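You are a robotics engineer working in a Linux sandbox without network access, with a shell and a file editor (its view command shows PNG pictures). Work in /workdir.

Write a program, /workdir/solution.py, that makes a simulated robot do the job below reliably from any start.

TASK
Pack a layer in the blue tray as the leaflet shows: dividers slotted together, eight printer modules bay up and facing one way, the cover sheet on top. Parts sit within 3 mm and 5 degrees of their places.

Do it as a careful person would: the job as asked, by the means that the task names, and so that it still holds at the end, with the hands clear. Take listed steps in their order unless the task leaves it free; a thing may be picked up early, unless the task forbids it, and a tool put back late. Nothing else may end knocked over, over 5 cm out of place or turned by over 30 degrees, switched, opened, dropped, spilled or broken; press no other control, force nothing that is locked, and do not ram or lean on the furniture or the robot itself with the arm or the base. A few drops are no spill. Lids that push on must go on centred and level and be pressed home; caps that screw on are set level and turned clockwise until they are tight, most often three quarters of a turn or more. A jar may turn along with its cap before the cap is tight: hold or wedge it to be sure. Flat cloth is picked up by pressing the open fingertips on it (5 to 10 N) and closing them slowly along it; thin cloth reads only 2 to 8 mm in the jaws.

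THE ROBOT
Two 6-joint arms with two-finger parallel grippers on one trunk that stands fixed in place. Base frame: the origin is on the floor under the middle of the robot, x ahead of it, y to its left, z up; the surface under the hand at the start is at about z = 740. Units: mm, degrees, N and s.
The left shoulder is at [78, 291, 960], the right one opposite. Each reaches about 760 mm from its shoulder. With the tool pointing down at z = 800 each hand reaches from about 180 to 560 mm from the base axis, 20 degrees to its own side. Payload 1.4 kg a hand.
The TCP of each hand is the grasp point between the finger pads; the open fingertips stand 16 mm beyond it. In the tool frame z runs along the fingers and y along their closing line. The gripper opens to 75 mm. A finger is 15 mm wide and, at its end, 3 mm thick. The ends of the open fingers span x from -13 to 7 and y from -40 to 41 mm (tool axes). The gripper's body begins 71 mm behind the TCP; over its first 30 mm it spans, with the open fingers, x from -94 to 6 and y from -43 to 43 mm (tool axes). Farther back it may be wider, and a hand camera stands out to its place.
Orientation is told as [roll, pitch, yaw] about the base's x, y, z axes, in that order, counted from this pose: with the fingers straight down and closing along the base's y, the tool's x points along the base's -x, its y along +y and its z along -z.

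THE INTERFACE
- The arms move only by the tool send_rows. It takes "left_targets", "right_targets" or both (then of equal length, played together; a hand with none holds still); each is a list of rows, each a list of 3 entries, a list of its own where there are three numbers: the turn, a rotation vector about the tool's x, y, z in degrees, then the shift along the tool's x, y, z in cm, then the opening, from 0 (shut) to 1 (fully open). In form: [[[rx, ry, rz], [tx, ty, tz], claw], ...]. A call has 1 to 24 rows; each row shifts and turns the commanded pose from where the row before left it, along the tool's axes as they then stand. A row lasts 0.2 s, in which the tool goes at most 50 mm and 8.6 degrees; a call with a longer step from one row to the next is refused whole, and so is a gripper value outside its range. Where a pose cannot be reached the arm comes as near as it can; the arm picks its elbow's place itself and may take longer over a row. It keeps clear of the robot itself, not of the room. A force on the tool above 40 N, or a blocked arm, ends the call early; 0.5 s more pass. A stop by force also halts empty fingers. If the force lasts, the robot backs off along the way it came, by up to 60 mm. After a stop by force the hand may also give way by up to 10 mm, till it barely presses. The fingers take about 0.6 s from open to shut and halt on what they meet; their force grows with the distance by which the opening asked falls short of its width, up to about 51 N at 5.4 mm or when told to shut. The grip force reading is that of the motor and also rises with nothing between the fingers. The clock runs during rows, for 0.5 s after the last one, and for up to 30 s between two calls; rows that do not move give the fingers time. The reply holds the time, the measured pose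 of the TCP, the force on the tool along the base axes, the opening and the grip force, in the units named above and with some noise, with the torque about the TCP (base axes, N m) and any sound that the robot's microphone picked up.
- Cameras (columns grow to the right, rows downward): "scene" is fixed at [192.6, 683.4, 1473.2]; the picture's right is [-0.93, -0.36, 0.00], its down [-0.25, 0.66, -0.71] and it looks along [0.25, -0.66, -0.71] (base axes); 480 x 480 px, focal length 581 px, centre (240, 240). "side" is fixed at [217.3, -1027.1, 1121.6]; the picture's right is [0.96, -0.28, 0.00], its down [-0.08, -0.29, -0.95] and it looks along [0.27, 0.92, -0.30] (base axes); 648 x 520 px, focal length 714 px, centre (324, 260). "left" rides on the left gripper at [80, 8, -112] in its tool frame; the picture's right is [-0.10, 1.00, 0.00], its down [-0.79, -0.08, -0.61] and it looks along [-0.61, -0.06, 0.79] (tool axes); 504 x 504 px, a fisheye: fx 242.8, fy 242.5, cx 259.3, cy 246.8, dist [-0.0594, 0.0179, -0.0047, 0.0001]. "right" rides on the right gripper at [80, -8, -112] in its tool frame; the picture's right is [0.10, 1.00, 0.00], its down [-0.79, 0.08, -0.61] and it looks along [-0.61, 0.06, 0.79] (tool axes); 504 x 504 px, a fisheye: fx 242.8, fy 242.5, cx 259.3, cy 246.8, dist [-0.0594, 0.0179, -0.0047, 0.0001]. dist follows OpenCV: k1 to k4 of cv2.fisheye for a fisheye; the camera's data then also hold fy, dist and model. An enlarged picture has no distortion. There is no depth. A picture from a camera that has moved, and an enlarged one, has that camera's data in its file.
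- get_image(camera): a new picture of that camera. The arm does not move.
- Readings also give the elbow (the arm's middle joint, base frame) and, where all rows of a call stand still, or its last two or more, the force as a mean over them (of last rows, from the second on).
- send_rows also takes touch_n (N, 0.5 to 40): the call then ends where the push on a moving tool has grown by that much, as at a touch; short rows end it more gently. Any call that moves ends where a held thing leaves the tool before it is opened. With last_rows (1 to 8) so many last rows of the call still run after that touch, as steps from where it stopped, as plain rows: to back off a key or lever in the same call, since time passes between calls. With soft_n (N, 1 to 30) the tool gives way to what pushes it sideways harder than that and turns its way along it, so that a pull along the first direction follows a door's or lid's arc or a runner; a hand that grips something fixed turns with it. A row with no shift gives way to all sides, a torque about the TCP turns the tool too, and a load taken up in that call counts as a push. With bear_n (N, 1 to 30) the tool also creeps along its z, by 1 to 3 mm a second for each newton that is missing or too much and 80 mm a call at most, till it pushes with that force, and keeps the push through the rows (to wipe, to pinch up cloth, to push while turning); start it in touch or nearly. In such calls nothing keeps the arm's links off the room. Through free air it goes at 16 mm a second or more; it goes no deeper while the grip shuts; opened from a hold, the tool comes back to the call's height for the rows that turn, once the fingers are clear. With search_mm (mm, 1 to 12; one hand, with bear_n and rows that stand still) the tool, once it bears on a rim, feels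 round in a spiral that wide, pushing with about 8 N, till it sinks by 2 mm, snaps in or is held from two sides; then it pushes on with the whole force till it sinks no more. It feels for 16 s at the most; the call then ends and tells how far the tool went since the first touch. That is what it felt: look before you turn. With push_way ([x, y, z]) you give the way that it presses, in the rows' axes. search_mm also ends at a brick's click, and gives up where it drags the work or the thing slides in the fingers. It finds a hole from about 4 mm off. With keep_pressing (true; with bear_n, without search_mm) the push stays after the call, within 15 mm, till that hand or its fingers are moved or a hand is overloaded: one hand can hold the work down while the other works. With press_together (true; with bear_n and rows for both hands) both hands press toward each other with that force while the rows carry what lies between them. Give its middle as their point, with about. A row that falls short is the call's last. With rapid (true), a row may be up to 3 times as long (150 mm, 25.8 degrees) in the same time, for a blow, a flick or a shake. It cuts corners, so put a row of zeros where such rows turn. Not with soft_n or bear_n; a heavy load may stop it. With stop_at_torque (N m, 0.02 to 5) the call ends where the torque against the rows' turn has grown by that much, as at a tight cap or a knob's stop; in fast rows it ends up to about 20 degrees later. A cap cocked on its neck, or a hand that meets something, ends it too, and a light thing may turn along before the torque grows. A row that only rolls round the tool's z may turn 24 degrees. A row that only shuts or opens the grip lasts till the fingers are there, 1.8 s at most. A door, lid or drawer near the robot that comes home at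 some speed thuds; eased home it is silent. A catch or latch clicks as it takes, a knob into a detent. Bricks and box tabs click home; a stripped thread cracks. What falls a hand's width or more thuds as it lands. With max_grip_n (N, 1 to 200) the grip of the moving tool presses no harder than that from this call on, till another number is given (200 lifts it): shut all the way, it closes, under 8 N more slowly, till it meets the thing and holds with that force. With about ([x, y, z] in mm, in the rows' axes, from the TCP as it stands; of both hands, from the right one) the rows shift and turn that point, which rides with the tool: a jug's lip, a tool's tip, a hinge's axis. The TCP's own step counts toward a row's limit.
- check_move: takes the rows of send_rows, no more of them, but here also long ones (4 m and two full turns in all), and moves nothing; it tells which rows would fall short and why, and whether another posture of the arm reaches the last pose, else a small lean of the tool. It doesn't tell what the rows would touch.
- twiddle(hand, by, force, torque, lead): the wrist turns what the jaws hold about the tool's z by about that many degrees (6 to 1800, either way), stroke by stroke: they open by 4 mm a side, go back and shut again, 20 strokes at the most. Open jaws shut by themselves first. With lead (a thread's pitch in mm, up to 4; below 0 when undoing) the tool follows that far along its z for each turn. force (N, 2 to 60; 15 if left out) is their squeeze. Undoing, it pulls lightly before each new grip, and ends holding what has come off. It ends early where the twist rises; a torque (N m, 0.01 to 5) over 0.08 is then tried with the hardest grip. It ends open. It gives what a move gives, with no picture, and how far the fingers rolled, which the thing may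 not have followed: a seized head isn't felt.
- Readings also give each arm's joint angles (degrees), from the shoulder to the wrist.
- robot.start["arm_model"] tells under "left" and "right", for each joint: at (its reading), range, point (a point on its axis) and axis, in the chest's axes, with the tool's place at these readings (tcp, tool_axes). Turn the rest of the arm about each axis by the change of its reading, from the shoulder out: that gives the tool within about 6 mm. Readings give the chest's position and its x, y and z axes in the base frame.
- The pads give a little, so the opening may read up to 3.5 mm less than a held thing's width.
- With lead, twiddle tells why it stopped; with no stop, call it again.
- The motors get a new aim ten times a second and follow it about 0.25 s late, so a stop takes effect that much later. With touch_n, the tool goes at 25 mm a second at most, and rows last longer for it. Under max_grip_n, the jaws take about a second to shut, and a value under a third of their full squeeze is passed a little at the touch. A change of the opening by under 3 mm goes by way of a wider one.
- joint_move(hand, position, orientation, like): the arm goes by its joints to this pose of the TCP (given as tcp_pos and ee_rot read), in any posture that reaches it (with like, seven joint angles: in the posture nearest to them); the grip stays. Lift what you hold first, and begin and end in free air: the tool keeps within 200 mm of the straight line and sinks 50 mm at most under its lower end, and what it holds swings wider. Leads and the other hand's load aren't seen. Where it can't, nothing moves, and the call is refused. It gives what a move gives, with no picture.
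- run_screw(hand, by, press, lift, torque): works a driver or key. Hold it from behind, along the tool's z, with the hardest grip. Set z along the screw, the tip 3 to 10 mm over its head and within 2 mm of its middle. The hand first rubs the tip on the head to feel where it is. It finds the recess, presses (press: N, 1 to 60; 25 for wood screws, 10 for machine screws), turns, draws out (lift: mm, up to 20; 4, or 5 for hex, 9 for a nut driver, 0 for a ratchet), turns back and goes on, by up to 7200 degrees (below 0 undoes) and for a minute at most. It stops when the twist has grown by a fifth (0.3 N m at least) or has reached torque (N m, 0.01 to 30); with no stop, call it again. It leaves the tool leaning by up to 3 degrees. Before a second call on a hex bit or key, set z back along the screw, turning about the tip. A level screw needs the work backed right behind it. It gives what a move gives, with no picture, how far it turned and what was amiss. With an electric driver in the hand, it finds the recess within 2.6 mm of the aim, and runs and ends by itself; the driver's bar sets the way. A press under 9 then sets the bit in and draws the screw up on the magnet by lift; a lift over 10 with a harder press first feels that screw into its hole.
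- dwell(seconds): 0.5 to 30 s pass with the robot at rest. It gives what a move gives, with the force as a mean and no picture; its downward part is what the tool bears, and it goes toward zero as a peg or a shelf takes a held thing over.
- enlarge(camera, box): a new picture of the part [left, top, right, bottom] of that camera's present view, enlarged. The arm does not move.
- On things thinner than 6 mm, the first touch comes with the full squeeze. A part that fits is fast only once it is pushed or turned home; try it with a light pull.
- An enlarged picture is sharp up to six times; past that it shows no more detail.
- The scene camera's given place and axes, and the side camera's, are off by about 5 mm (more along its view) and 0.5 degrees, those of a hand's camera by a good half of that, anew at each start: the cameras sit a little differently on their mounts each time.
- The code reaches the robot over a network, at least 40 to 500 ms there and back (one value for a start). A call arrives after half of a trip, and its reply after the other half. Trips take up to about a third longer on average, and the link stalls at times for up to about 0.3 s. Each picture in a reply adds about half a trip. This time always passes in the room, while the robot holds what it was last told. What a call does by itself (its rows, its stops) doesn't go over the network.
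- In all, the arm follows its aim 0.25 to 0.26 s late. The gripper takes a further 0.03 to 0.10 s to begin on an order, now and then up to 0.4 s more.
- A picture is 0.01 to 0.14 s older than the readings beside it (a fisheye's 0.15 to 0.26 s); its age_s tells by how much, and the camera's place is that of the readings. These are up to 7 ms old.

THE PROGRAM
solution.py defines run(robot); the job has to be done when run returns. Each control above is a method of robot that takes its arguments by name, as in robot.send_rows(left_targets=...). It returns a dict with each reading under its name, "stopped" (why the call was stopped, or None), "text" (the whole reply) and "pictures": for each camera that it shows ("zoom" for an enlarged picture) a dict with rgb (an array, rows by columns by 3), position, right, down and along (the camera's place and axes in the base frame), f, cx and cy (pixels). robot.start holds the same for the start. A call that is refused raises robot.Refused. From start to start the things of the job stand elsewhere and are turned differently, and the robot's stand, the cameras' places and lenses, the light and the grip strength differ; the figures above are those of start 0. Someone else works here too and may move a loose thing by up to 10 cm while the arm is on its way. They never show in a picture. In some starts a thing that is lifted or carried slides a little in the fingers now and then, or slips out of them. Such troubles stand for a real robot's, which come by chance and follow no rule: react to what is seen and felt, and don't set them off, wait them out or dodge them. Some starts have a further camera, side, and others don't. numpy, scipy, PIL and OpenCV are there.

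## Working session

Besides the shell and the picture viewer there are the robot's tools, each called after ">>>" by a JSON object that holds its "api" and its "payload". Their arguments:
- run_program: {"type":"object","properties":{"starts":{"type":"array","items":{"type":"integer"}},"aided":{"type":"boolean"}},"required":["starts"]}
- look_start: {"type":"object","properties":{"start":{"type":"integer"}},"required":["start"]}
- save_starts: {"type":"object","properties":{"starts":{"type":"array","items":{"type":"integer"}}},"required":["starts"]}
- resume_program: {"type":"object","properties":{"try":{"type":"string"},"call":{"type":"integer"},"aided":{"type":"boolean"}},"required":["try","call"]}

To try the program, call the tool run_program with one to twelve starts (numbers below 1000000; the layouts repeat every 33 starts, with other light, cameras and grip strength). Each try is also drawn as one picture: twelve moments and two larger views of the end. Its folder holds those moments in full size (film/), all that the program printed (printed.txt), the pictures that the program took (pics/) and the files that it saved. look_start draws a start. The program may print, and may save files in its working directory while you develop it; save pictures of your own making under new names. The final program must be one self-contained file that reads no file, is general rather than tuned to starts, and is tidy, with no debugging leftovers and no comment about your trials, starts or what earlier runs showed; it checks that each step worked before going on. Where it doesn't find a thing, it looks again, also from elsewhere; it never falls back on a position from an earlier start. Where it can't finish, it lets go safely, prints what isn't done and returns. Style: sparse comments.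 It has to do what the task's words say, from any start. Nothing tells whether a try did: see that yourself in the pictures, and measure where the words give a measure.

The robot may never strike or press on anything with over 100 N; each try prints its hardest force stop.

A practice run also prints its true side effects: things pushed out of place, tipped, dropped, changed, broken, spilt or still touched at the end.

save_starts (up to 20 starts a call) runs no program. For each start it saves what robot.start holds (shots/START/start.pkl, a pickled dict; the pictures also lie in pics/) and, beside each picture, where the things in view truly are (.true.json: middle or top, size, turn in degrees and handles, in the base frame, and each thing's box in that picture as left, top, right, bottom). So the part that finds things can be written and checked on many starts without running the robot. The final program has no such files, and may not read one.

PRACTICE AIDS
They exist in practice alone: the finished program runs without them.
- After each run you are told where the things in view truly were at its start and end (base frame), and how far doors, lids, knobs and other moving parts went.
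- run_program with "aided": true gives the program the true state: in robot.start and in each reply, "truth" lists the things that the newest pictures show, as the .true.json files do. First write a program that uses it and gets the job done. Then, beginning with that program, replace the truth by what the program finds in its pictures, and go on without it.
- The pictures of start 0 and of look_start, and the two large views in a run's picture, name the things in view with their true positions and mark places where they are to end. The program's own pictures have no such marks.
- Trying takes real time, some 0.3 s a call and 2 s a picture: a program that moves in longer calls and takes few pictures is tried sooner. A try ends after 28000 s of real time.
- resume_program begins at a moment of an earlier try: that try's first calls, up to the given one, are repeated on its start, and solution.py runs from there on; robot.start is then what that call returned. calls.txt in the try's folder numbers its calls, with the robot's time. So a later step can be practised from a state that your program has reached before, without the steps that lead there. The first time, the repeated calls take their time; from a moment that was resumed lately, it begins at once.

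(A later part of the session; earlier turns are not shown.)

```bash
cd /workdir; W=230 ./lg 34 323 'STEP checking the modules' 70 | grep -vE "route arch|vantage"
```

```text
[744 1155] STEP checking the modules
[744 1155] overlook right 67.9 205.13 [16.36 55.07 48.64 67.99 -4.73 -16.28]
[748 1161] packed 0 [2.22 1.75 0.04 -0.03 -0.15 2.51] moved [1.64 1.03] [0.96 0.99 0.98] [124. -37. 20.]/1/0 [39. 40. 20.]/2/0 [-123. 36. 20.]/-1/0 [125. 36. 20.]/2/0 [40. -36. 20.]/-1/0 [-41. 34. 20.]/-1/0 [-43. -34. 20.]/-1/0 [-
[750 1161] packed 1 [-0.46 -0.33 -0.02 -0.03 0.15 0.01] moved [0. 0.] [0.5 0.5 0.5] [124. -37. 20.]/1/0 [39. 40. 20.]/2/0 [-123. 36. 20.]/-1/0 [125. 36. 20.]/2/0 [40. -36. 20.]/-1/0 [-41. 34. 20.]/-1/0 [-43. -34. 20.]/-1/0 [-124. 
[752 1161] packed 4 [1.04 -0.86 -0.13 -0.15 0.24 1.25] moved [-0.16 0.27] [0.78 0.98 0.9] [124. -37. 20.]/1/0 [39. 40. 20.]/2/0 [-123. 36. 20.]/-1/0 [125. 36. 20.]/2/0 [40. -36. 20.]/-1/0 [-41. 34. 20.]/-1/0 [-43. -34. 20.]/-1/0 [
[754 1161] packed 5 [-0.02 -0.72 -0.02 -0.1 0.12 -1.03] moved [0.15 -0.01] [0.98 0.99 0.87] [124. -37. 20.]/1/0 [39. 40. 20.]/2/0 [-123. 36. 20.]/-1/0 [125. 36. 20.]/2/0 [40. -36. 20.]/-1/0 [-41. 34. 20.]/-1/0 [-43. -34. 20.]/-1/0
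[754 1161] overlook right 71.58 258.25 [21.72 46.94 57.65 63.87 11.61 -63.03]
[759 1173] packed 2 [0.06 -1.35 0.01 -0.07 -0. -0.17] moved [-0. 0.03] [0.97 0.99 0.97] [124. -37. 20.]/1/0 [39. 40. 20.]/2/0 [-123. 36. 20.]/-1/0 [125. 36. 20.]/2/0 [40. -36. 20.]/-1/0 [-41. 34. 20.]/-1/0 [-43. -34. 20.]/-1/0 [-1
[761 1173] packed 3 [-0.28 0.26 -0.01 -0.08 0.12 -0.51] moved [0.22 0.35] [0.84 0.97 0.96] [124. -37. 20.]/1/0 [39. 40. 20.]/2/0 [-123. 36. 20.]/-1/0 [125. 36. 20.]/2/0 [40. -36. 20.]/-1/0 [-41. 34. 20.]/-1/0 [-43. -34. 20.]/-1/0 
[763 1173] packed 6 [-1.07 0.14 0.02 -0.01 0. -0.07] moved [0.26 -0.04] [0.96 0.99 0.85] [124. -37. 20.]/1/0 [39. 40. 20.]/2/0 [-123. 36. 20.]/-1/0 [125. 36. 20.]/2/0 [40. -36. 20.]/-1/0 [-41. 34. 20.]/-1/0 [-43. -34. 20.]/-1/0 [-
[765 1173] packed 7 [-0.04 -0.13 -0.02 -0.04 0.09 0.51] moved [0.38 -0.01] [0.78 0.95 0.84] [124. -37. 20.]/1/0 [39. 40. 20.]/2/0 [-123. 36. 20.]/-1/0 [125. 36. 20.]/2/0 [40. -36. 20.]/-1/0 [-41. 34. 20.]/-1/0 [-43. -34. 20.]/-1/0
[765 1173] STEP checking module 1
[765 1173] overlook right 71.04 184.72 [4.39 54.77 55.09 63.33 -0.28 -65.04]
[769 1181] packed 0 [2.04 1.76 0.02 0.03 -0.07 2.63] moved [0 0] [0.96 0.99 0.94] [124. -37. 20.]/1/0 [39. 40. 20.]/2/0 [-123. 36. 20.]/-1/0 [125. 36. 20.]/2/0 [40. -36. 20.]/-1/0 [-41. 34. 20.]/-1/0 [-43. -34. 20.]/-1/0 [-124. -3
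[769 1181] overlook right 71.04 184.72 [14.08 55.84 53.1 64.39 -1.42 -74.67]
[773 1185] unseen 0.0016023859
[773 1185] packed 1 [-0.46 -0.33 -0.02 -0.03 0.15 0.01] moved [0 0] [0.49 0.57 0.56] [124. -37. 20.]/1/0 [39. 40. 20.]/2/0 [-123. 36. 20.]/-1/0 [125. 36. 20.]/2/0 [40. -36. 20.]/-1/0 [-41. 34. 20.]/-1/0 [-43. -34. 20.]/-1/0 [-124.
[773 1185] STEP checking module 2
[773 1185] STEP checking module 3
[773 1185] STEP checking module 4
[773 1185] STEP checking module 5
[773 1185] STEP checking module 6
[773 1185] STEP checking module 7
[773 1185] STEP checking module 8
[773 1185] STEP the cover
[781 1214] gripped 18.6 [-0.13 -0.23 -0.42 -0.02 -0.03 0.11] [0.87 0.94 0.94] vs truth [-6.7 -5.56 -0.5] yaw -0.6 tilt 0
[791 1230] cover [0.74 1.33 41.03 1.29 -0.06 -0.05] [0.8 0.91 0.84] [0.93 0.97 0.93] [-2. -2. 79.]/179/1
[794 1235] cover [-0.27 -1. 8.22 0. -0.08 0.22] [0.65 0.89 0.74] [0.82 0.98 0.88] [-1. 0. 46.]/-180/0
[797 1239] cover [0.81 -0.28 2.58 0.38 -0.52 0.07] [0.72 0.86 0.71] [0.85 0.97 0.91] [-2. 0. 40.]/-180/0
[803 1248] cover [0.95 -0.17 0.49 0.27 -0.31 0.09] [0.84 0.96 0.85] [0.91 0.99 0.96] [-2. 0. 37.]/179/0
```

```bash
cd /workdir; W=190 ./tr 34 316 372 625 | grep -vE "nudge|route arch|candidate .* False|  *bay | lift " | head -120
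```

```text
[372 673] held [-2.63 18.78 7.46] [-0.55 0.08 -1.32 0.75 0.09 -0.87] [0.96 0.93 0.95]
[375 677] FORCED MODULE right [349.86 -45.73 838.83]
[375 682] STOPPED forced drop
[375 682] TROUBLE fill_cell (1,) the right arm was stopped: forced drop
[378 686] vantage right 360 58 -165.26
[383 688] candidate [453.46 -144.63] True 0.73 0.03 vs truth [1.46 5.37 -20.] yaw -1.4 tilt 26
[384 688] candidate [308.28 83.82] True 0.96 0.18 vs truth [0.28 -1.18 -1.89] yaw 0.2 tilt 0
[385 688] candidate [303.15 -156.91] True 0.89 0.17 vs truth [-0.85 -1.91 1.06] yaw -0.1 tilt 0
[387 688] vantage left 360 58 163.44
[390 702] candidate [348.22 203.19] True 0.82 1.43 vs truth [2.22 4.19 1.66] yaw 0.2 tilt 0
[391 702] candidate [569.7 142.6] True 0.9 25.74 vs truth [1.7 1.6 1.49] yaw -0.4 tilt 27
[395 702] candidate [757.13 57.26] True 0.96 1.12 vs truth [-1.87 0.26 1.64] yaw -0.6 tilt 0
[397 702] vantage left 360 50 165.96
[400 722] candidate [622.27 -21.68] True 0.79 21.52 vs truth [1.27 1.32 0.3] yaw -0.5 tilt 21
[402 722] overlook right 69.84 183.92 [27.28 52.39 61.82 72.39 5.27 30.33]
[406 734] MOVE 1 right cell 0.0 [448.04 -144.46 759.97] 21.48 grip 3.5 0.0 [538.8 -339.3 760.]
[409 744] at module [1.28 1.12 0. -0. 0. -0.01] [0.5 0.5 0.5] vs truth [-3.18 7.05 -20.03] yaw -1.5 tilt 26
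[416 758] TROUBLE fill_cell (1,) the fingers do not get down to a module
[417 759] overlook right 69.84 183.92 [27.73 51.43 63.59 71.54 5.32 29.88]
[421 763] unseen 0.66308886
[421 763] vantage right 360 58 -157.92
[424 775] candidate [306.24 86.56] True 0.96 0.73 vs truth [-1.76 1.56 -1.58] yaw 0.7 tilt 0
[425 775] candidate [302.98 -153.91] True 0.89 1.13 vs truth [-1.02 1.09 1.58] yaw 0.3 tilt 0
[427 775] candidate [571.53 148.62] True 0.59 26.24 vs truth [3.53 7.62 1.65] yaw 1.8 tilt 27
[428 775] candidate [620.99 -20.52] True 0.86 19.73 vs truth [-0.01 2.48 -0.04] yaw -0.2 tilt 21
[428 775] vantage left 360 58 163.44
[431 787] candidate [347.27 201.7] True 0.8 1.26 vs truth [1.27 2.7 1.52] yaw 0.0 tilt 0
[435 787] candidate [756.68 55.35] True 0.96 0.97 vs truth [-2.32 -1.65 1.59] yaw -0.7 tilt 0
[436 787] vantage left 360 50 165.96
[440 803] vantage right 360 58 -138.37
[445 811] vantage left 360 66 167.2
[455 821] vantage left 360 50 -174.9
[467 842] vantage left 400 50 151.03
[470 867] candidate [436.17 -107.88] True 0.58 11.02 vs truth [-0.83 11.12 -7.] yaw -4.7 tilt 74
[470 867] MOVE 1 right cell 0.0 [436.17 -107.88 761.] 21.32 grip 3.5 0.0 [541.63 -340.58 760.]
[474 879] vantage right 360 58 -152.95
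[477 885] candidate [307.56 86.67] True 0.96 0.89 vs truth [-0.44 1.67 -1.48] yaw 0.4 tilt 0
[478 885] candidate [303.08 -154.08] True 0.98 1.23 vs truth [-0.92 0.92 1.72] yaw 0.1 tilt 0
[479 885] candidate [345.57 199.88] True 0.85 0.5 vs truth [-0.43 0.88 1.29] yaw 0.3 tilt 0
[482 885] vantage left 360 58 163.44
[485 898] candidate [569.75 143.02] True 0.86 25.74 vs truth [1.75 2.02 1.42] yaw -0.2 tilt 27
[487 898] candidate [758.1 57.79] True 0.96 1.02 vs truth [-0.9 0.79 1.59] yaw -0.5 tilt 0
[490 898] vantage left 360 50 165.96
[493 914] candidate [620.93 -21.81] True 0.78 21.69 vs truth [-0.07 1.19 0.39] yaw -0.5 tilt 21
[495 914] vantage right 360 58 -138.37
[501 922] vantage left 360 66 167.2
[510 934] vantage left 360 50 -174.9
[522 952] vantage left 400 50 151.03
[525 974] candidate [435.45 -108.06] True 0.56 11.02 vs truth [-1.55 10.94 -6.76] yaw -4.8 tilt 74
[525 974] TROUBLE fill_cell (1,) a module was not where it had been
[525 974] MOVE 1 right cell 2.0 [435.45 -108.06 761.24] 21.2 grip 3.5 2.0 [541. -339.98 760.]
[529 987] vantage right 360 58 -152.92
[532 993] candidate [308.12 86.52] True 0.94 0.87 vs truth [0.12 1.52 -1.49] yaw 0.3 tilt 0
[533 993] candidate [303.24 -154.34] True 0.98 0.8 vs truth [-0.76 0.66 1.45] yaw -0.1 tilt 0
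[534 993] candidate [346.53 199.63] True 0.88 0.52 vs truth [0.53 0.63 1.3] yaw 0.2 tilt 0
[537 993] vantage left 360 58 163.44
[540 1005] candidate [569.88 143.36] True 0.9 25.72 vs truth [1.88 2.36 1.47] yaw -0.3 tilt 27
[541 1005] candidate [430.41 -101.02] True 0.65 38.51 vs truth [-6.59 17.98 -1.43] yaw 6.2 tilt 74
[545 1005] candidate [758.03 58.16] True 0.96 1.1 vs truth [-0.97 1.16 1.63] yaw -0.5 tilt 0
[546 1005] vantage left 360 50 165.96
[549 1024] candidate [621.69 -20.79] True 0.79 21.7 vs truth [0.69 2.21 0.4] yaw -0.4 tilt 21
[551 1024] TROUBLE fill_cell (1,) a module was not where it had been
[551 1024] MOVE 1 right cell 0.0 [430.41 -101.02 766.57] 32.18 grip 3.5 0.0 [540.93 -339.78 760.]
[554 1036] vantage right 360 58 -151.76
[557 1043] candidate [308.28 85.76] True 0.96 0.76 vs truth [0.28 0.76 -1.57] yaw 0.4 tilt 0
[558 1043] candidate [303.78 -154.94] True 0.98 0.78 vs truth [-0.22 0.06 1.39] yaw 0.0 tilt 0
[559 1043] candidate [346.62 199.24] True 0.87 0.53 vs truth [0.62 0.24 1.31] yaw 0.3 tilt 0
[562 1043] vantage left 360 58 163.44
[565 1056] candidate [568.77 140.31] True 0.82 25.96 vs truth [0.77 -0.69 1.48] yaw -0.5 tilt 27
[569 1056] candidate [756.65 54.98] True 0.96 0.96 vs truth [-2.35 -2.02 1.58] yaw -0.7 tilt 0
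[570 1056] vantage left 360 50 165.96
[573 1071] candidate [619.94 -21.86] True 0.78 21.67 vs truth [-1.06 1.14 0.4] yaw -0.6 tilt 21
[575 1071] vantage right 360 58 -138.37
[580 1081] vantage left 360 66 167.2
[588 1091] vantage left 360 50 -174.9
[600 1108] vantage left 400 50 151.03
[603 1134] candidate [437.57 -110.7] True 0.58 28.62 vs truth [0.57 8.3 -5.22] yaw -3.2 tilt 74
[603 1134] TROUBLE fill_cell (1,) a module was not where it had been
[603 1134] MOVE 1 right cell 5.59 [303.78 -154.94 757.39] 101.0 grip 15 3.0 [541. -340.06 760.]
[606 1143] at module [1.2 1.04 0.3 0.74 -0.61 -0.14] [0.97 0.99 0.95] vs truth [-1.47 1.03 1.7] yaw -0.1 tilt 0
[610 1151] gripped 17.0 [-0.8 -0.31 -0.95 0.49 -0.21 -0.06]
[612 1153] held [-1.64 19.02 9.18] [-0.05 -0.11 -0.92 0.7 0. -0.16] [0.96 0.99 0.96]
[615 1157] FORCED MODULE right [288.1 -160.37 836.43]
[615 1163] STOPPED forced drop
[615 1163] TROUBLE fill_cell (1,) the right arm was stopped: forced drop
[618 1167] vantage right 360 58 -172.4
[623 1169] candidate [428.95 -235.23] True 0.92 15.45 vs truth [-1.05 -2.23 -0.11] yaw -0.5 tilt 16
[625 1169] candidate [309.24 82.7] True 0.91 1.83 vs truth [1.24 -2.3 -0.95] yaw -0.4 tilt 0
[625 1169] vantage left 360 58 163.44
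```

```bash
cd /workdir; cat dev/lk.py dev/dbg.py; grep -n "look .* \(packed\|askew\)" -A4 runs/034_start323/log.txt | awk -F'[][ ]' '1' | grep -A4 -E "^[0-9]+:\[(750|773) " | cut -c1-190 | head -80
```

```text
"""python dev/lk.py run call... : looks made at these calls"""
import sys;sys.path.insert(0,'/workdir/dev')
from dbg import *
import re
def at(run,call,k=-1):
    L=[int(m.group(1)) for l in open(rundir(run)+'/log.txt') for m in [re.match(r'\[%d \d+\] look (\d+)'%call,l)] if m];return L[k]
if __name__=='__main__':
    o={k:eval(v) for k,v in(x.split('=') for x in sys.argv[1:] if '=' in x)};ims=[]
    for a in sys.argv[1:]:
        if '=' in a: continue
        run,*calls=a.split(':')
        for c in calls:
            c=c.split('.');n=at(run,int(c[0]),int(c[1]) if len(c)>1 else 0);d=load(run,n)
            for i,v in enumerate(d['views']):
                if o.get('view',i)!=i and len(d['views'])>1: continue
                im=draw(v,[] if o.get('bare') else d['drawn'],2,o.get('crop'),only=d['measured']);cv2.putText(im,'%s %s %d %s'%(run,c[0],n,d['tag']),(8,34),0,1.1,(0,255,255),2);ims.append(im)
    mont('m.png',ims,o.get('cols',3),o.get('h',640))
import sys;sys.path.insert(0,'/workdir/dev');sys.path.insert(0,'/workdir')
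import pickle,time,glob,json
from vis import *
from mont import mont
np.set_printoptions(precision=2,suppress=True,linewidth=170)
import shapes as _sh
SH={v:next(o for o in list(vars(_sh).values())+list(_sh.FINGERS.values()) if id(o)==k) for k,v in _sh.NAMES.items()}
def draw(view,bodies,scale=2,crop=None,gamma=0.8,only=None):
    im=cv2.resize((255*(view.rgb[...,::-1]/255)**gamma).astype(np.uint8),None,fx=scale,fy=scale,interpolation=cv2.INTER_CUBIC)
    placed=[(b.shape,inv(view.camera.world)@b.world) for b in bodies]
    for b,(s,T) in zip(bodies,placed):
        if only is not None and b not in only: continue
        p,uv,n,k,reach=outline(view,b,placed,2000)
        if not len(p): continue
        sh,ok,w=match_edges(view,uv,n,k,np.maximum(1.2*view.f[0]/reach,2))
        good=ok&(np.abs(sh)<np.maximum(1,.6*view.f[0]/reach))
        for u,g in zip(uv,good):
            cv2.circle(im,tuple(((u+.5)*scale*16-8).round().astype(int)),16,(0,255,0) if g else (0,0,255),-1,cv2.LINE_AA,4)
    if crop is not None:
        c=[int(max(0,x)*scale) for x in crop];im=im[c[1]:c[3],c[0]:c[2]]
    return im
def rundir(run):
    if '_' in run and 'start' not in run: run='%03d_start%s'%(int(run.split('_')[0]),run.split('_')[1])
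    return '/workdir/runs/'+run
def load(run,n,which='pose'):
    d=pickle.load(open(glob.glob(f'{rundir(run)}/looks/{n:03d}_*.pkl')[0],'rb'))
    B=[Body(SH.get(b['name']),b[which]) for b in d['bodies']]
    for b,r in zip(B,d['bodies']): b.on=None if r['on'] is None else B[r['on']];b.name=r['name'];b.shaded=r.get('shaded',False)
    d['all']=B;d['drawn']=[b for b,r in zip(B,d['bodies']) if r['drawn']];d['measured']=[b for b,r in zip(B,d['bodies']) if r['measured']]
    d['free']={b:r['sigma'] for b,r in zip(B,d['bodies']) if r['sigma'] is not None}
    d['views']=[View(dict(p,rgb=cv2.imdecode(p['rgb'],1)[...,::-1]),B[p['cam']],p['mat']) for p in d['pics']]
    return d
def refit(d,radii=None): fit(d['views'],d['drawn'],d['measured'],d['free'],radii or d['radii'])
def show(run,ns,cols=3,h=504,out='m.png',scale=2,crop=None,bare=False,which='pose',again=False,view=None,every=False):
    ims=[]
    for n in ns:
        d=load(run,n,'before' if again else which)
        if again: refit(d);print(n,[(b.name,b.shares) for b in d['measured']])
        for i,v in enumerate(d['views']):
            if view is not None and i!=view: continue
            im=draw(v,[] if bare else d['drawn'],scale,crop,only=None if every else d['measured'])
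            cv2.putText(im,'%d %s'%(n,d['tag']),(8,34),0,1.1,(0,255,255),2);ims.append(im)
    mont(out,ims,cols,h)
if __name__=='__main__':
    a=[x for x in sys.argv[2:] if x.isdigit()];o=dict(x.split('=') for x in sys.argv[2:] if '=' in x)
    show(sys.argv[1],[int(x) for x in a],**{k:eval(v) for k,v in o.items()})
1912:[750 1161] look 532 packed 
1913-      MODULE [0.44 0.38 0.37]/242 moved [ 1.45 -0.04 -0.   -0.02 -0.02  1.97] sd [0.24 0.23 0.3  0.5  0.49 0.58] 
1914-      TRAY [0.83 0.93 0.88]/1523 moved [-0.51 -0.28  0.    0.   -0.   -0.05] sd [1.36 1.39 0.   0.   0.   0.29] 
1915-      PALM [0. 0. 0.]/0 moved [ 0.01 -0.1   1.14 -0.34  0.23  0.02] sd [1.33 1.34 0.27 0.09 0.09 0.28]
1916-[750 1161]    packed 1 [-0.46 -0.33 -0.02 -0.03  0.15  0.01] moved [0. 0.] [0.5 0.5 0.5] [124. -37.  20.]/1/0 [39. 40. 20.]/2/0 [-123.   36.   20.]/-1/0 [125.  36.  20.]/2/0 [ 40. -36. 
--
1965:[773 1185] look 543 packed 
1966-      MODULE [0.47 0.31 0.34]/204 moved [-0.86  0.39 -0.05 -0.07  0.12  0.65] sd [0.24 0.17 0.29 0.5  0.47 0.36] 
1967-      TRAY [0.74 0.97 0.92]/1459 moved [-0.18  0.32 -0.   -0.    0.    0.01] sd [1.36 1.37 0.   0.   0.   0.29] 
1968-      PALM [0. 0. 0.]/0 moved [-0.02 -0.08 -0.17 -0.27 -0.15 -0.  ] sd [1.34 1.34 0.2  0.1  0.09 0.28]
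1969:[773 1185] look 544 packed 
1970-      MODULE [0.4  0.35 0.36]/187 moved [-0.49 -0.29 -0.03 -0.06  0.04 -1.28] sd [0.38 0.16 0.3  0.5  0.49 0.31] 
1971-      TRAY [0.73 0.96 0.92]/1469 moved [-0.18  0.32 -0.   -0.    0.    0.01] sd [1.36 1.37 0.   0.   0.   0.29] 
1972-      PALM [0. 0. 0.]/0 moved [-0.02 -0.08 -0.18 -0.27 -0.16 -0.  ] sd [1.34 1.34 0.2  0.1  0.1  0.28]
1973:[773 1185] look 545 packed 
1974-      MODULE [0.66 0.47 0.45]/204 moved [-0.65  0.89  0.01 -0.01 -0.06  2.62] sd [0.2  0.14 0.3  0.5  0.48 0.33] 
1975-      TRAY [0.72 0.96 0.92]/1440 moved [-0.17  0.3  -0.   -0.    0.    0.01] sd [1.37 1.37 0.   0.   0.   0.29] 
1976-      PALM [0. 0. 0.]/0 moved [-0.02 -0.08 -0.16 -0.25 -0.14 -0.  ] sd [1.34 1.34 0.2  0.1  0.09 0.28]
1977:[773 1185] look 546 askew 
1978-      MODULE [0.48 0.65 0.73]/318 moved [-4.9  -0.3  16.97 -3.19  4.73  4.55] sd [0.21 0.23 0.46 1.03 0.6  0.26] 
1979-      TRAY [0.71 0.99 0.94]/1364 moved [-0.15  0.32 -0.   -0.    0.    0.01] sd [1.37 1.37 0.   0.   0.   0.29] 
1980-      PALM [0. 0. 0.]/0 moved [-0.01 -0.08 -0.2  -0.26 -0.17 -0.  ] sd [1.34 1.34 0.2  0.1  0.1  0.28]
1981:[773 1185] look 547 askew 
1982-      MODULE [0.46 0.62 0.74]/301 moved [-6.61 -3.7  12.04 14.03  2.92  5.27] sd [0.27 0.36 0.64 1.45 0.8  0.41] 
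1983-      TRAY [0.72 0.99 0.94]/1376 moved [-0.17  0.31 -0.   -0.    0.    0.01] sd [1.36 1.37 0.   0.   0.   0.29] 
1984-      PALM [0. 0. 0.]/0 moved [-0.01 -0.08 -0.18 -0.25 -0.15 -0.  ] sd [1.34 1.34 0.2  0.1  0.1  0.28]
1985:[773 1185] look 548 askew 
1986-      MODULE [0.49 0.57 0.56]/335 moved [ -2.13  -1.47  10.8  -14.7   -3.72   2.03] sd [0.12 0.18 0.37 1.06 0.44 0.18] 
1987-      TRAY [0.72 0.97 0.92]/1341 moved [-0.16  0.22 -0.   -0.    0.    0.01] sd [1.37 1.37 0.   0.   0.   0.29] 
1988-      PALM [0. 0. 0.]/0 moved [-0.02 -0.06 -0.13 -0.18 -0.12 -0.  ] sd [1.34 1.34 0.2  0.1  0.1  0.28]
1989:[773 1185] look 549 askew 
1990-      MODULE [0.46 0.65 0.72]/311 moved [  0.81   2.48   7.23  -4.81 -12.64   4.05] sd [0.21 0.22 0.44 1.16 0.59 0.27] 
1991-      TRAY [0.71 0.99 0.94]/1361 moved [-0.15  0.32 -0.   -0.    0.    0.01] sd [1.37 1.37 0.   0.   0.   0.29] 
1992-      PALM [0. 0. 0.]/0 moved [-0.01 -0.08 -0.2  -0.26 -0.16 -0.  ] sd [1.34 1.34 0.2  0.1  0.1  0.28]
1993:[773 1185] look 550 askew 
1994-      MODULE [0.63 0.37 0.47]/307 moved [ -2.15   0.32  10.11   2.06 -13.05   0.09] sd [0.21 0.23 0.48 1.34 0.75 0.18] 
1995-      TRAY [0.69 0.98 0.93]/1265 moved [-0.12  0.29 -0.   -0.    0.    0.01] sd [1.37 1.37 0.   0.   0.   0.29] 
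1996-      PALM [0. 0. 0.]/0 moved [-0.01 -0.07 -0.23 -0.22 -0.18 -0.01] sd [1.34 1.34 0.21 0.11 0.1  0.28]
1997:[773 1185] look 551 askew 
1998-      MODULE [0.48 0.66 0.77]/312 moved [ 1.65  5.31 -2.28 -3.61  3.89  4.14] sd [0.24 0.22 0.45 1.11 0.52 0.26] 
1999-      TRAY [0.71 0.99 0.95]/1353 moved [-0.15  0.34 -0.   -0.    0.    0.01] sd [1.37 1.37 0.   0.   0.   0.29] 
2000-      PALM [0. 0. 0.]/0 moved [-0.01 -0.08 -0.22 -0.27 -0.17 -0.  ] sd [1.34 1.34 0.2  0.1  0.1  0.28]
2001:[773 1185] look 552 askew 
2002-      MODULE [0.41 0.8  0.74]/294 moved [-0.75  1.42  5.42  8.72 -4.23 -0.13] sd [0.14 0.36 0.57 1.57 0.71 0.41] 
2003-      TRAY [0.7  0.98 0.93]/1267 moved [-0.14  0.28 -0.   -0.    0.    0.01] sd [1.37 1.37 0.   0.   0.   0.29] 
2004-      PALM [0. 0. 0.]/0 moved [-0.01 -0.06 -0.22 -0.21 -0.16 -0.01] sd [1.34 1.34 0.21 0.11 0.11 0.28]
2005:[773 1185] look 553 askew 
2006-      MODULE [0.43 0.62 0.55]/313 moved [-1.03 -0.05  1.32  0.3  -4.5  -0.08] sd [0.21 0.19 0.4  1.16 0.97 0.14] 
2007-      TRAY [0.7  0.97 0.9 ]/1289 moved [ 0.03  0.06 -0.   -0.    0.    0.  ] sd [1.37 1.37 0.   0.   0.   0.29] 
2008-      PALM [0. 0. 0.]/0 moved [ 0.01 -0.01 -0.08 -0.04 -0.06 -0.  ] sd [1.34 1.34 0.21 0.11 0.1  0.28]
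2009:[773 1185] look 554 askew 
2010-      MODULE [0.47 0.56 0.47]/334 moved [-0.07 -0.28  0.14 -1.51 -4.55 -0.04] sd [0.21 0.23 0.41 1.39 0.94 0.16] 
2011-      TRAY [0.78 0.97 0.92]/1239 moved [ 0.03  0.   -0.   -0.    0.    0.  ] sd [1.37 1.37 0.   0.   0.   0.29] 
2012-      PALM [0. 0. 0.]/0 moved [ 0.01  0.   -0.02  0.   -0.02 -0.  ] sd [1.34 1.34 0.2  0.11 0.1  0.28]
2013-[773 1185]    unseen 0.0016023859
```

```bash
cd /workdir; cat dev/vis.py dev/shapes.py
```

```text
from kin import *  # dev
from log import *  # dev

NONE, BLUE, DARK, TAN, WHITE, MIXED, LIT = range(7)
MAT = np.array([61.0, 120.0, 133.0])


class View:
    """A picture with its lens model and the body that stands for its camera."""

    def __init__(self, pic, camera, mat=None):
        self.pic = pic  # dev
        self.camera = camera
        self.rgb = np.asarray(pic["rgb"], np.float32)
        self.f = np.array([pic["f"], pic.get("fy", pic["f"])], float)
        self.c = np.array([pic["cx"], pic["cy"]], float) - 0.5
        self.k = np.asarray(pic["dist"], float) if "dist" in pic else None
        self.size = np.array(self.rgb.shape[1::-1])
        self.soft = cv2.GaussianBlur(self.rgb, (0, 0), 0.7)
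        pixels = self.soft[::4, ::4].reshape(-1, 3)
        r, g, b = pixels.T
        on_mat = (g > 1.6 * r) & (g > 50) & (b < 1.3 * g)
        self.mat = np.median(pixels[on_mat], 0) if mat is None and on_mat.sum() > 150 else mat
        if self.mat is None:
            self.mat = MAT

    def _bend(self, t):
        return t * (1 + t ** 2 * (self.k[0] + t ** 2 * (self.k[1] + t ** 2 * (self.k[2] + t ** 2 * self.k[3]))))

    def project(self, X):
        if self.k is None:
            return self.c + self.f * X[..., :2] / np.maximum(X[..., 2:], 1e-3)
        r = np.maximum(np.hypot(X[..., 0], X[..., 1]), 1e-9)
        t = np.minimum(np.arctan2(r, X[..., 2]), 1.6)
        return self.c + self.f * X[..., :2] * (self._bend(t) / r)[..., None]

    def pixels(self, points):
        return self.project(apply(inv(self.camera.world), points))

    def rays(self, uv):
        p = (np.asarray(uv, float) - self.c) / self.f
        r = np.maximum(np.hypot(p[..., 0], p[..., 1]), 1e-9)
        t = np.arctan(r)
        if self.k is not None:
            t = r.copy()
            for _ in range(6):
                t = np.minimum(t + r - self._bend(t), 1.6)
        return np.concatenate([p * (np.sin(t) / r)[..., None], np.cos(t)[..., None]], -1)

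    def inside(self, uv, pad=2.0):
        ok = np.all((uv > pad) & (uv < self.size - 1 - pad), -1)
        if self.k is not None:
            ok &= np.hypot(uv[..., 0] - self.c[0], uv[..., 1] - self.c[1]) < 250 - pad
        return ok

    def sample(self, uv, image=None):
        image = self.soft if image is None else image
        m = uv.astype(np.float32)
        return cv2.remap(image, m[..., 0], m[..., 1], cv2.INTER_LINEAR, borderMode=cv2.BORDER_REPLICATE)


class Shape:
    """A union of convex parts, with points along their edges; masks tell which of these show in light and in shade."""

    def __init__(self, parts, spacing):
        hulls, points = [], []
        for vertices, material in parts:
            hull = ConvexHull(vertices)
            hulls.append(np.unique(hull.equations.round(5) + 0.0, axis=0))
            for i, (tri, near) in enumerate(zip(hull.simplices, hull.neighbors)):
                for k in range(3):
                    n1, n2 = hull.equations[i, :3], hull.equations[near[k], :3]
                    a, b = hull.points[np.delete(tri, k)]
                    length = np.linalg.norm(b - a)
                    if near[k] < i or n1 @ n2 > 0.99999 or length < 0.45 * spacing:
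                        continue
                    count = max(5 if material == WHITE else 1, round(length / spacing))
                    for s in (np.arange(count) + 0.5) / count:
                        points.append(np.r_[a + s * (b - a), (b - a) / length, n1, n2, material])
        self.planes = np.tile([0, 0, 0, -1.0], (len(hulls), max(map(len, hulls)), 1))
        for i, h in enumerate(hulls):
            self.planes[i, :len(h)] = h
        self.materials = np.array([m for _, m in parts])
        self.parts = [v for v, _ in parts]
        self.bounds = box(*zip(np.vstack(self.parts).min(0), np.vstack(self.parts).max(0)))
        self.radius = np.linalg.norm(self.bounds[-1] - self.bounds[0]) / 2
        self.middles = np.array([(v.min(0) + v.max(0)) / 2 for v, _ in parts])
        self.radii = np.array([np.linalg.norm(v - m, axis=1).max() for (v, _), m in zip(parts, self.middles)])
        e = np.array(points)
        e = e[self.distance(e[:, :3]) > -0.05]
        self.point, self.tangent, self.n1, self.n2, self.material = e[:, :3], e[:, 3:6], e[:, 6:9], e[:, 9:12], e[:, 12]
        self.in_light = self.in_shade = np.ones(len(e), bool)
        self.rim = ~self.in_light

    def distance(self, X):
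        """A lower bound of the distance to the shape; negative inside."""
        return (np.einsum("pfk,nk->npf", self.planes[..., :3], X) + self.planes[..., 3]).max(2).min(1)

    def cast(self, origin, dirs):
        """Range and material of the first hit along each unit ray."""
        depth, material = np.full(len(dirs), np.inf), np.zeros(len(dirs), int)
        to = self.middles - origin
        ray, part = np.nonzero((to ** 2).sum(1) - (dirs @ to.T) ** 2 < self.radii ** 2)
        if len(ray):
            slope = np.einsum("nfk,nk->nf", self.planes[part, :, :3], dirs[ray]) + 1e-12
            t = -(self.planes[..., :3] @ origin + self.planes[..., 3])[part] / slope
            enter = np.where(slope < 0, t, 0).max(1)
            hit = np.nonzero(enter < np.where(slope > 0, t, np.inf).min(1))[0]
            hit = hit[np.argsort(-enter[hit])]
            depth[ray[hit]], material[ray[hit]] = enter[hit], self.materials[part[hit]]
        return depth, material


class Body:
    """A shape at a pose, in the base frame or on the body that carries it."""

    def __init__(self, shape, pose, on=None):
        self.shape, self.pose, self.on = shape, pose.copy(), on
        self.seen, self.shares, self.shaded = 0, np.zeros(3), False
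        self.cov = np.eye(6) * 1e6

    @property
    def world(self):
        return self.pose if self.on is None else self.on.world @ self.pose

    @property
    def corners(self):
        return apply(self.world, self.shape.bounds)

    @property
    def spread(self):
        return np.sqrt(np.diag(self.cov))

    @property
    def score(self):
        """The share of its edges that matched, in the worse of its two level directions."""
        return float(self.shares[:2].min())

    def lineage(self):
        return [self] + ([] if self.on is None else self.on.lineage())

    def put_on(self, carrier):
        self.pose = self.world if carrier is None else inv(carrier.world) @ self.world
        self.on = carrier


def cast_all(placed, dirs):
    depth, material = np.full(len(dirs), np.inf), np.zeros(len(dirs), int)
    for shape, T in placed:
        middle = apply(T, shape.bounds.mean(0))
        i = np.nonzero(middle @ middle - np.maximum(dirs @ middle, 0) ** 2 < shape.radius ** 2)[0]
        if len(i):
            d, m = shape.cast(-T[:3, :3].T @ T[:3, 3], dirs[i] @ T[:3, :3])
            nearer = d < depth[i]
            depth[i[nearer]], material[i[nearer]] = d[nearer], m[nearer]
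    return depth, material


def outline(view, body, placed, limit=450):
    """Edge points of a body that show between two materials, or as a lit rim."""
    shape, T = body.shape, inv(view.camera.world) @ body.world
    look = shape.point - inv(T)[:3, 3]
    faces = -np.array([(look * n).sum(1) for n in (shape.n1, shape.n2)]) / np.linalg.norm(look, axis=1)
    (f1, f2), rim = faces > 0, shape.rim & (faces.min(0) > 0.12)
    X = apply(T, shape.point)
    uv = view.project(X)
    shows = ((f1 ^ f2) | (f1 & (shape.material == WHITE)) | rim) & (shape.in_shade if body.shaded else shape.in_light)
    i = np.nonzero(shows & view.inside(uv, 5) & (X[:, 2] > 5))[0]
    X, uv, rim = X[i], uv[i], rim[i]
    along = view.project(X + 0.1 * shape.tangent[i] @ T[:3, :3].T) - uv
    speed = np.linalg.norm(along, axis=1) + 1e-9
    normal = along[:, ::-1] * [1, -1] / speed[:, None]
    reach = np.linalg.norm(X, axis=1)
    steps = np.array([-2.2, -0.5, 0.0, 0.5, 2.2])
    depth, material = cast_all(placed, view.rays(uv[:, None] + steps[:, None] * normal[:, None]).reshape(-1, 3))
    depth, material = depth.reshape(-1, 5), material.reshape(-1, 5)
    a, b = material[:, 1], material[:, 3]
    ok = ((a != b) ^ rim) & (a == material[:, 0]) & (b == material[:, 4]) & (np.maximum(a, b) != MIXED)
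    ok &= (depth[:, 2] > reach - 1.0) & (speed > 0.02 * view.f[0] / reach)
    ok &= (a == shape.material[i]) | (b == shape.material[i])
    keep = np.nonzero(ok)[0]
    if len(keep) > limit:
        keep = keep[np.linspace(0, len(keep) - 1, limit).astype(int)]
    upward = ((view.project(X + T[:3, 2]) - uv) * normal).sum(1) > 0
    normal = normal * np.where(np.where(rim, upward, b > a), 1, -1)[:, None]
    return shape.point[i[keep]], uv[keep], normal[keep], np.where(rim, LIT, np.maximum(a, b))[keep], reach[keep]


def match_edges(view, uv, normal, kind, radius):
    """Offset along each normal of the best edge into the leading material, whether there is one, and its weight."""
    step = 0.5 if radius.max() < 8 else 1.0
    inward = round(2 / step)
    half = int(min(radius.max(), 60) / step) + 1
    offsets = np.arange(-half - 1, half + inward + 1) * step
    at = uv[:, None] + offsets[None, :, None] * normal[:, None]
    side = (normal[:, ::-1] * [1, -1])[:, None]
    rgb = sum(view.sample(at + s * side) for s in (-1.5, 0, 1.5)) * (MAT / view.mat / 3) + 1
    r, g, b, low, high = rgb[..., 0], rgb[..., 1], rgb[..., 2], rgb.min(2), rgb.max(2)
    which = [kind[:, None] == k for k in (WHITE, TAN, DARK, LIT)]
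    level = np.select(which, [low, r - b, 0.9 * low - 1.6 * high, g], 2.5 * (b - 1.11 * g))
    belongs = np.select(which[:3], [ramp(low / high, 0.6, 0.75), ramp(r / b, 0.85, 1.1), ramp(low - high, -60, -35)],
                        ramp(b / g, 1.15, 1.22))
    rise = np.gradient(level, step, axis=1) * view.inside(at, 1)
    size = 2 * half + 1
    left, mid, right = rise[:, :size], rise[:, 1:size + 1], rise[:, 2:size + 2]
    offsets = offsets[1:size + 1]
    far = np.abs(offsets) / radius[:, None]
    merit = np.minimum(mid, 30) * belongs[:, 1 + inward:]
    merit = np.where((mid >= left) & (mid > right) & (merit > 3) & (far <= 1), merit * (1 - 0.6 * far), 0)
    n, j = np.arange(len(uv)), merit.argmax(1)
    curve = np.minimum(left[n, j] - 2 * mid[n, j] + right[n, j], -1e-6)
    shift = offsets[j] + step * np.clip(0.5 * (left[n, j] - right[n, j]) / curve, -1, 1)
    return shift, merit[n, j] > 0, np.clip(mid[n, j] / 12, 0, 1)


def pixel_jacobian(view, T, points, normal):
    """Pixels of a body's points, and their change along the normals per twist of the body."""
    X = apply(T, points)
    uv = view.project(X)
    grad = np.stack([((view.project(X + 0.01 * e) - uv) * normal).sum(1) * 100 for e in np.eye(3)], 1) @ T[:3, :3]
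    return uv, np.c_[grad, np.radians(np.cross(points, grad))]


def fit(views, bodies, measured, free, radii):
    """Moves the free bodies (body: sigma) till the edges of the measured ones match; search radii in mm."""
    slot = {b: slice(6 * i, 6 * i + 6) for i, b in enumerate(free)}
    start = {b: b.pose.copy() for b in free}
    prior = np.concatenate([1 / np.maximum(sigma, 1e-4) ** 2 for sigma in free.values()])
    for radius in radii:
        found = []
        for view in views:
            to_camera = inv(view.camera.world)
            placed = [(b.shape, to_camera @ b.world) for b in bodies]
            for b in measured:
                points, uv, normal, kind, reach = outline(view, b, placed)
                if len(points):
                    span = np.maximum(radius * view.f[0] / reach, 2.0)
                    shift, ok, weight = match_edges(view, uv, normal, kind, span)
                    found.append((b, view, points, uv + shift[:, None] * normal, normal, weight * ok, span, reach))
        for step in range(3):
            H = np.diag(prior)
            g = -prior * np.concatenate([untwist(inv(start[b]) @ b.pose) for b in free])
            tally = {b: np.zeros((2, 3)) for b in measured}
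            for b, view, points, edge, normal, weight, span, reach in found:
                uv, own = pixel_jacobian(view, inv(view.camera.world) @ b.world, points, normal)
                J = np.zeros((len(points), len(prior)))
                for sign, line in ((1, b.lineage()), (-1, view.camera.lineage())):
                    for carrier in line:
                        if carrier in free:
                            J[:, slot[carrier]] += sign * own @ adjoint(inv(b.world) @ carrier.world)
                e = ((edge - uv) * normal).sum(1)
                w = weight / (np.maximum(0.45, span / (3 + 2 * step)) ** 2 + e ** 2) / 6
                H += (J.T * w) @ J
                g += J.T @ (w * e)
                owner = b.on if b.on in measured and b not in free else b
                across = (own[:, :3] @ (inv(b.world) @ owner.world)[:3, :3]) ** 2
                across /= across.sum(1, keepdims=True)
                close = (weight > 0) & (np.abs(e) < np.maximum(1.0, 0.6 * view.f[0] / reach))
                tally[owner] += [across[close].sum(0), across.sum(0)]
            delta = np.linalg.solve(H, g)
            for b in free:
                b.pose = b.pose @ twist(delta[slot[b]])
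    cov = np.linalg.inv(H)
    for b in free:
        b.cov = cov[slot[b], slot[b]]
    for b, (matched, seen) in tally.items():
        b.seen, b.shares = round(seen.sum()), (matched + 1) / (seen + 2)
from vis import *  # dev

TABLE = 740.0


def prism(axis, span, polygon):
    return np.array([np.insert(np.array(p, float), axis, s) for p in polygon for s in span])


def circle(a, b, r, n=10):
    return [(a + r * math.cos(t), b + r * math.sin(t)) for t in np.arange(n) * 2 * math.pi / n]


def tray_shape():
    """It is measured by its rim, and by its foot when the cover shades the rim."""
    section = np.array([(2.8, 0), (0.82, 0.82), (0, 2.8), (0, 20.8), (0.35, 21.65), (1.2, 22), (1.8, 22), (2.65, 21.65), (3, 20.8), (3, 0)])
    parts = [(box((-162.5, 162.5), (-68.5, 68.5), (0.5, 4)), BLUE)]
    for s in (-1, 1):
        parts.append((prism(0, (-164.5, 164.5), [(s * (71.5 - d), z) for d, z in section]), BLUE))
        parts.append((prism(1, (-70.5, 70.5), [(s * (165.5 - d), z) for d, z in section]), BLUE))
    shape = Shape(parts, 4.0)
    x, y, z = np.abs(shape.point.T)
    shape.in_light, shape.in_shade, shape.rim = z > 20, z < 4, (np.abs(z - 20.8) < 0.1) & ((x > 165.4) | (y > 71.4))
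    return shape


def finger_shape(sign):
    levels = ((16, -7.1, 0, 2.9), (-10.5, -29.8, 0.8, 6.8), (-32, -50, 2.3, 14.1), (-60, -94, 1.5, 25), (-72, -94, 1.5, 25))
    rings = [box((back, 5.3), (sign * inner, sign * (inner + thick)), (z,)) for z, back, inner, thick in levels]
    return Shape([(np.vstack(rings[i:i + 2]), DARK if i < 2 else MIXED) for i in range(4)], 1.5)


def module_shape():
    """x runs from the gears to the lever, y toward the print head, z out of the bay."""
    plate = ([(9, -16), (-14.7, -16), (-23.7, -11.3), (-29.7, -0.3), (-29.8, 10.6), (-10, 12.2), (11.5, 12.2), (11.5, -7.3)],
             [(11.5, -7.3), (26.3, -5.1), (26.5, 12.7), (23.1, 15.7), (9.1, 15.7), (6.3, 12.2)],
             [(-29.8, 10.6), (-24.8, 15.7), (-12.8, 15.7), (-10, 12.2)])
    bay = [(-28.9, 10.8), (-28.6, 0.6), (-26, -5.6), (-22.6, -10.1), (-18.3, -13), (-13.6, -14.7), (8.4, -14.9), (10.5, 10.5)]
    boxes = [((-32, 32), (8, 24.7), (-7, 10.5), DARK), ((-27.7, 27.7), (20.6, 24.5), (10, 14.6), DARK),
             ((-27.7, 27.7), (20.6, 25.5), (14.6, 14.8), WHITE), ((-27.7, 27.7), (24.5, 25.5), (10, 14.8), WHITE),
             ((32.8, 35.7), (13.3, 21.8), (9.3, 15), WHITE), ((-35.9, -31), (-2.2, 4.9), (-1.3, 9.6), DARK),
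             ((-7.5, 3), (22, 27.5), (-2.5, 7), MIXED), ((-20.5, -14), (22, 30), (0, 7), MIXED), ((13, 24), (22, 27), (-0.5, 6), MIXED),
             ((-36, -32), (-12.5, -4.7), (-2.6, 7.9), MIXED), ((32, 36), (-16.2, 8.4), (-8.4, 5.4), MIXED),
             ((-35, 31), (12, 25), (-9.5, -6), MIXED)]
    for s in (-1, 1):
        boxes += [((31 * s, 35.9 * s), (-21.8, -12.1), (3, 10.5), DARK), ((31 * s, 35.8 * s), (14.2, 23.9), (-3.2, 7.6), DARK),
                  ((28.8 * s, 30.9 * s), (11, 25.2), (11, 15), MIXED)]
    parts = [(prism(0, (31.1 * s, 32.8 * s), p), DARK) for p in plate for s in (-1, 1)] + [(prism(0, (-32, 32), bay), DARK)]
    parts += [(prism(0, (-37, -32), circle(*gear, 6)), MIXED) for gear in ((12.7, 9.9, 3.5), (19.9, 2.1, 4.8))]
    shape = Shape(parts + [(box(x, y, z), material) for x, y, z, material in boxes], 2.5)
    shape.in_shade = shape.material == WHITE
    return shape


def divider_shape(length, slots, up, gap=1.9, flare=1.6):
    """x along the strip, z up from its middle; the slots open upward or downward."""
    half = length / 2
    parts = [(box((-half, half), (-1.5, 1.5), (0, -11 * up)), TAN)]
    for a, b in zip([None] + slots, slots + [None]):
        left = [(-half, 0), (-half, 11)] if a is None else [(a + gap, 0), (a + gap, 8), (a + gap + flare, 11)]
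        right = [(half, 0), (half, 11)] if b is None else [(b - gap, 0), (b - gap, 8), (b - gap - flare, 11)]
        parts.append((prism(1, (-1.5, 1.5), [(x, z * up) for x, z in left + right]), TAN))
    return Shape(parts, 2.0)


def cover_shape(hole=14.0, apart=24.0):
    """x along the sheet, the origin in its middle."""
    parts = [(box((-170, 170), (hole * s, 76 * s), (-1.5, 1.5)), TAN) for s in (-1, 1)]
    parts += [(box(((apart + hole) * s, 170 * s), (-hole, hole), (-1.5, 1.5)), TAN) for s in (-1, 1)]
    parts.append((box((hole - apart, apart - hole), (-hole, hole), (-1.5, 1.5)), TAN))
    for x in (-apart, apart):
        rim = circle(x, 0, hole, 12)
        for a, b in zip(rim, rim[1:] + rim[:1]):
            corner = (x + math.copysign(hole, a[0] + b[0] - 2 * x), math.copysign(hole, a[1] + b[1]))
            parts.append((prism(2, (-1.5, 1.5), [a, b, corner]), TAN))
    return Shape(parts, 4.0)


TRAY, MODULE, COVER = tray_shape(), module_shape(), cover_shape()
LONG, SHORT = divider_shape(324, [-82, 0, 82], 1), divider_shape(136, [0], -1)
RACK = Shape([(box((-60, 60), (-56, 56), (0, 5)), DARK)]
             + [(box((34 * s, 60 * s), (-56, 56), (0, 13)), DARK) for s in (-1, 1)], 4.0)
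STAND = Shape([(box((-140, 141), (-405, 405), (777, 851)), MIXED)], 500.0)
FINGERS = {s: finger_shape(s) for s in (-1, 1)}
PALM = Shape([(box((-96, 8), (-50, 50), (-170, -66)), MIXED), (box((-80, -8), (-36, 36), (-300, -170)), MIXED)], 50.0)
NAMES = {id(v): k for k, v in dict(TRAY=TRAY, MODULE=MODULE, COVER=COVER, LONG=LONG, SHORT=SHORT, RACK=RACK, FM=FINGERS[-1], FP=FINGERS[1], PALM=PALM, STAND=STAND).items()}  # dev
```

```bash
cd /workdir; OMP_NUM_THREADS=1 python dev/lk.py 34_323:773.0 view=1 cols=1 h=900; cp m.png m2.png; grep -E "packed 1 |MOVE|FORCED|TROUBLE" runs/034_start323/log.txt | cut -c1-200 | sed 's/  */ /g'
```

```text
[248 354] MOVE 0 right cell 7.49 [369.51 180.28 757.32] -90.32 grip 15 5.8 [ 523.86 -207.88 760. ]
[298 419] MOVE 0 right cell 0.0 [ 524.74 -206.95 760.01] -83.33 grip 3.5 0.0 [ 526.66 -209.18 760. ]
[330 458] MOVE 1 right cell 9.0 [241.02 158.66 761.08] 150.78 grip 1.6 9.0 [ 516.76 -128.12 760. ]
[342 477] FORCED MODULE right [241.13 174.37 855.22]
[342 479] TROUBLE fill_cell (1,) the right arm was stopped: forced drop
[362 499] MOVE 1 right cell 9.0 [244.05 142.87 760.31] 144.47 grip 1.6 9.0 [ 516.76 -128.12 760. ]
[388 543] packed 1 [-0.46 -0.33 -0.02 -0.03 0.15 0.01] moved [0.69 0.35] [0.85 0.98 0.95] [39. 34. 20.]/0/0 [122. 36. 20.]/2/0 True 231
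[388 543] MOVE 2 left cell 2.0 [517.75 138.89 759.13] -81.59 grip 3.5 2.0 [507.79 -45.53 760. ]
[416 582] MOVE 3 left cell 0.0 [275.86 390.49 757.25] -157.86 grip 3.5 0.0 [498.22 36.88 760. ]
[440 620] MOVE 4 right cell 11.92 [333.5 288.51 757.22] 10.74 grip 3.5 9.4 [ 455.03 -215.22 760. ]
[455 645] FORCED MODULE right [296.31 264.56 836.58]
[455 650] TROUBLE fill_cell (4,) the right arm was stopped: forced drop
[524 819] MOVE 4 right cell 0.0 [ 457.04 -136.28 768.64] -56.95 grip 3.5 0.0 [ 455.47 -215.62 760. ]
[533 834] TROUBLE fill_cell (4,) the fingers do not get down to a module
[539 839] MOVE 4 right cell 2.0 [ 459.18 -137.73 766.89] -56.97 grip 3.5 2.0 [ 457.04 -216.04 760. ]
[547 856] TROUBLE fill_cell (4,) the fingers do not get down to a module
[552 862] MOVE 4 right cell 1.0 [ 459.38 -139.02 772.88] -42.12 grip 3.5 1.0 [ 457.79 -217. 760. ]
[563 880] FORCED MODULE right [ 466.48 -166.29 851.85]
[563 883] TROUBLE fill_cell (4,) the right arm was stopped: forced drop
[584 905] MOVE 4 right cell 1.0 [ 458.95 -151.4 759.96] -58.06 grip 3.5 1.0 [ 456.8 -216.06 760. ]
[592 922] TROUBLE fill_cell (4,) a module was missed
[598 928] MOVE 4 right cell 1.0 [ 452.65 -144.74 769.3 ] -74.47 grip 3.5 1.0 [ 455.55 -215.78 760. ]
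[628 970] MOVE 5 left cell 10.2 [475.48 262.17 757.29] 11.69 grip 1.6 10.0 [ 445.83 -136.89 760. ]
[657 1012] MOVE 6 left cell 12.69 [607.87 326.91 758.24] 53.53 grip 1.6 10.8 [437.47 -54.07 760. ]
[686 1059] MOVE 7 left relay 19.19 [708.43 228.79 757.29] -167.6 grip 1.6 17.4 [310. 25. 756.5]
[704 1095] MOVE 7 left cell 0.0 [309.47 23.91 755.84] 119.83 grip 3.5 0.0 [428.34 27.54 760. ]
[713 1110] TROUBLE fill_cell (7,) the left arm was stopped: stopped in row 7 (left hand): the held thing left the tool; the commanded pose is now the measured one
[719 1117] MOVE 7 left cell 0.0 [317.62 24.11 757.57] 130.24 grip 3.5 0.0 [428.34 27.54 760. ]
[750 1161] packed 1 [-0.46 -0.33 -0.02 -0.03 0.15 0.01] moved [0. 0.] [0.5 0.5 0.5] [124. -37. 20.]/1/0 [39. 40. 20.]/2/0 [-123. 36. 20.]/-1/0 [125. 36. 20.]/2/0 [ 40. -36. 20.]/-1/0 [-41
[773 1185] packed 1 [-0.46 -0.33 -0.02 -0.03 0.15 0.01] moved [0 0] [0.49 0.57 0.56] [124. -37. 20.]/1/0 [39. 40. 20.]/2/0 [-123. 36. 20.]/-1/0 [125. 36. 20.]/2/0 [ 40. -36. 20.]/-1/0 [-4
```

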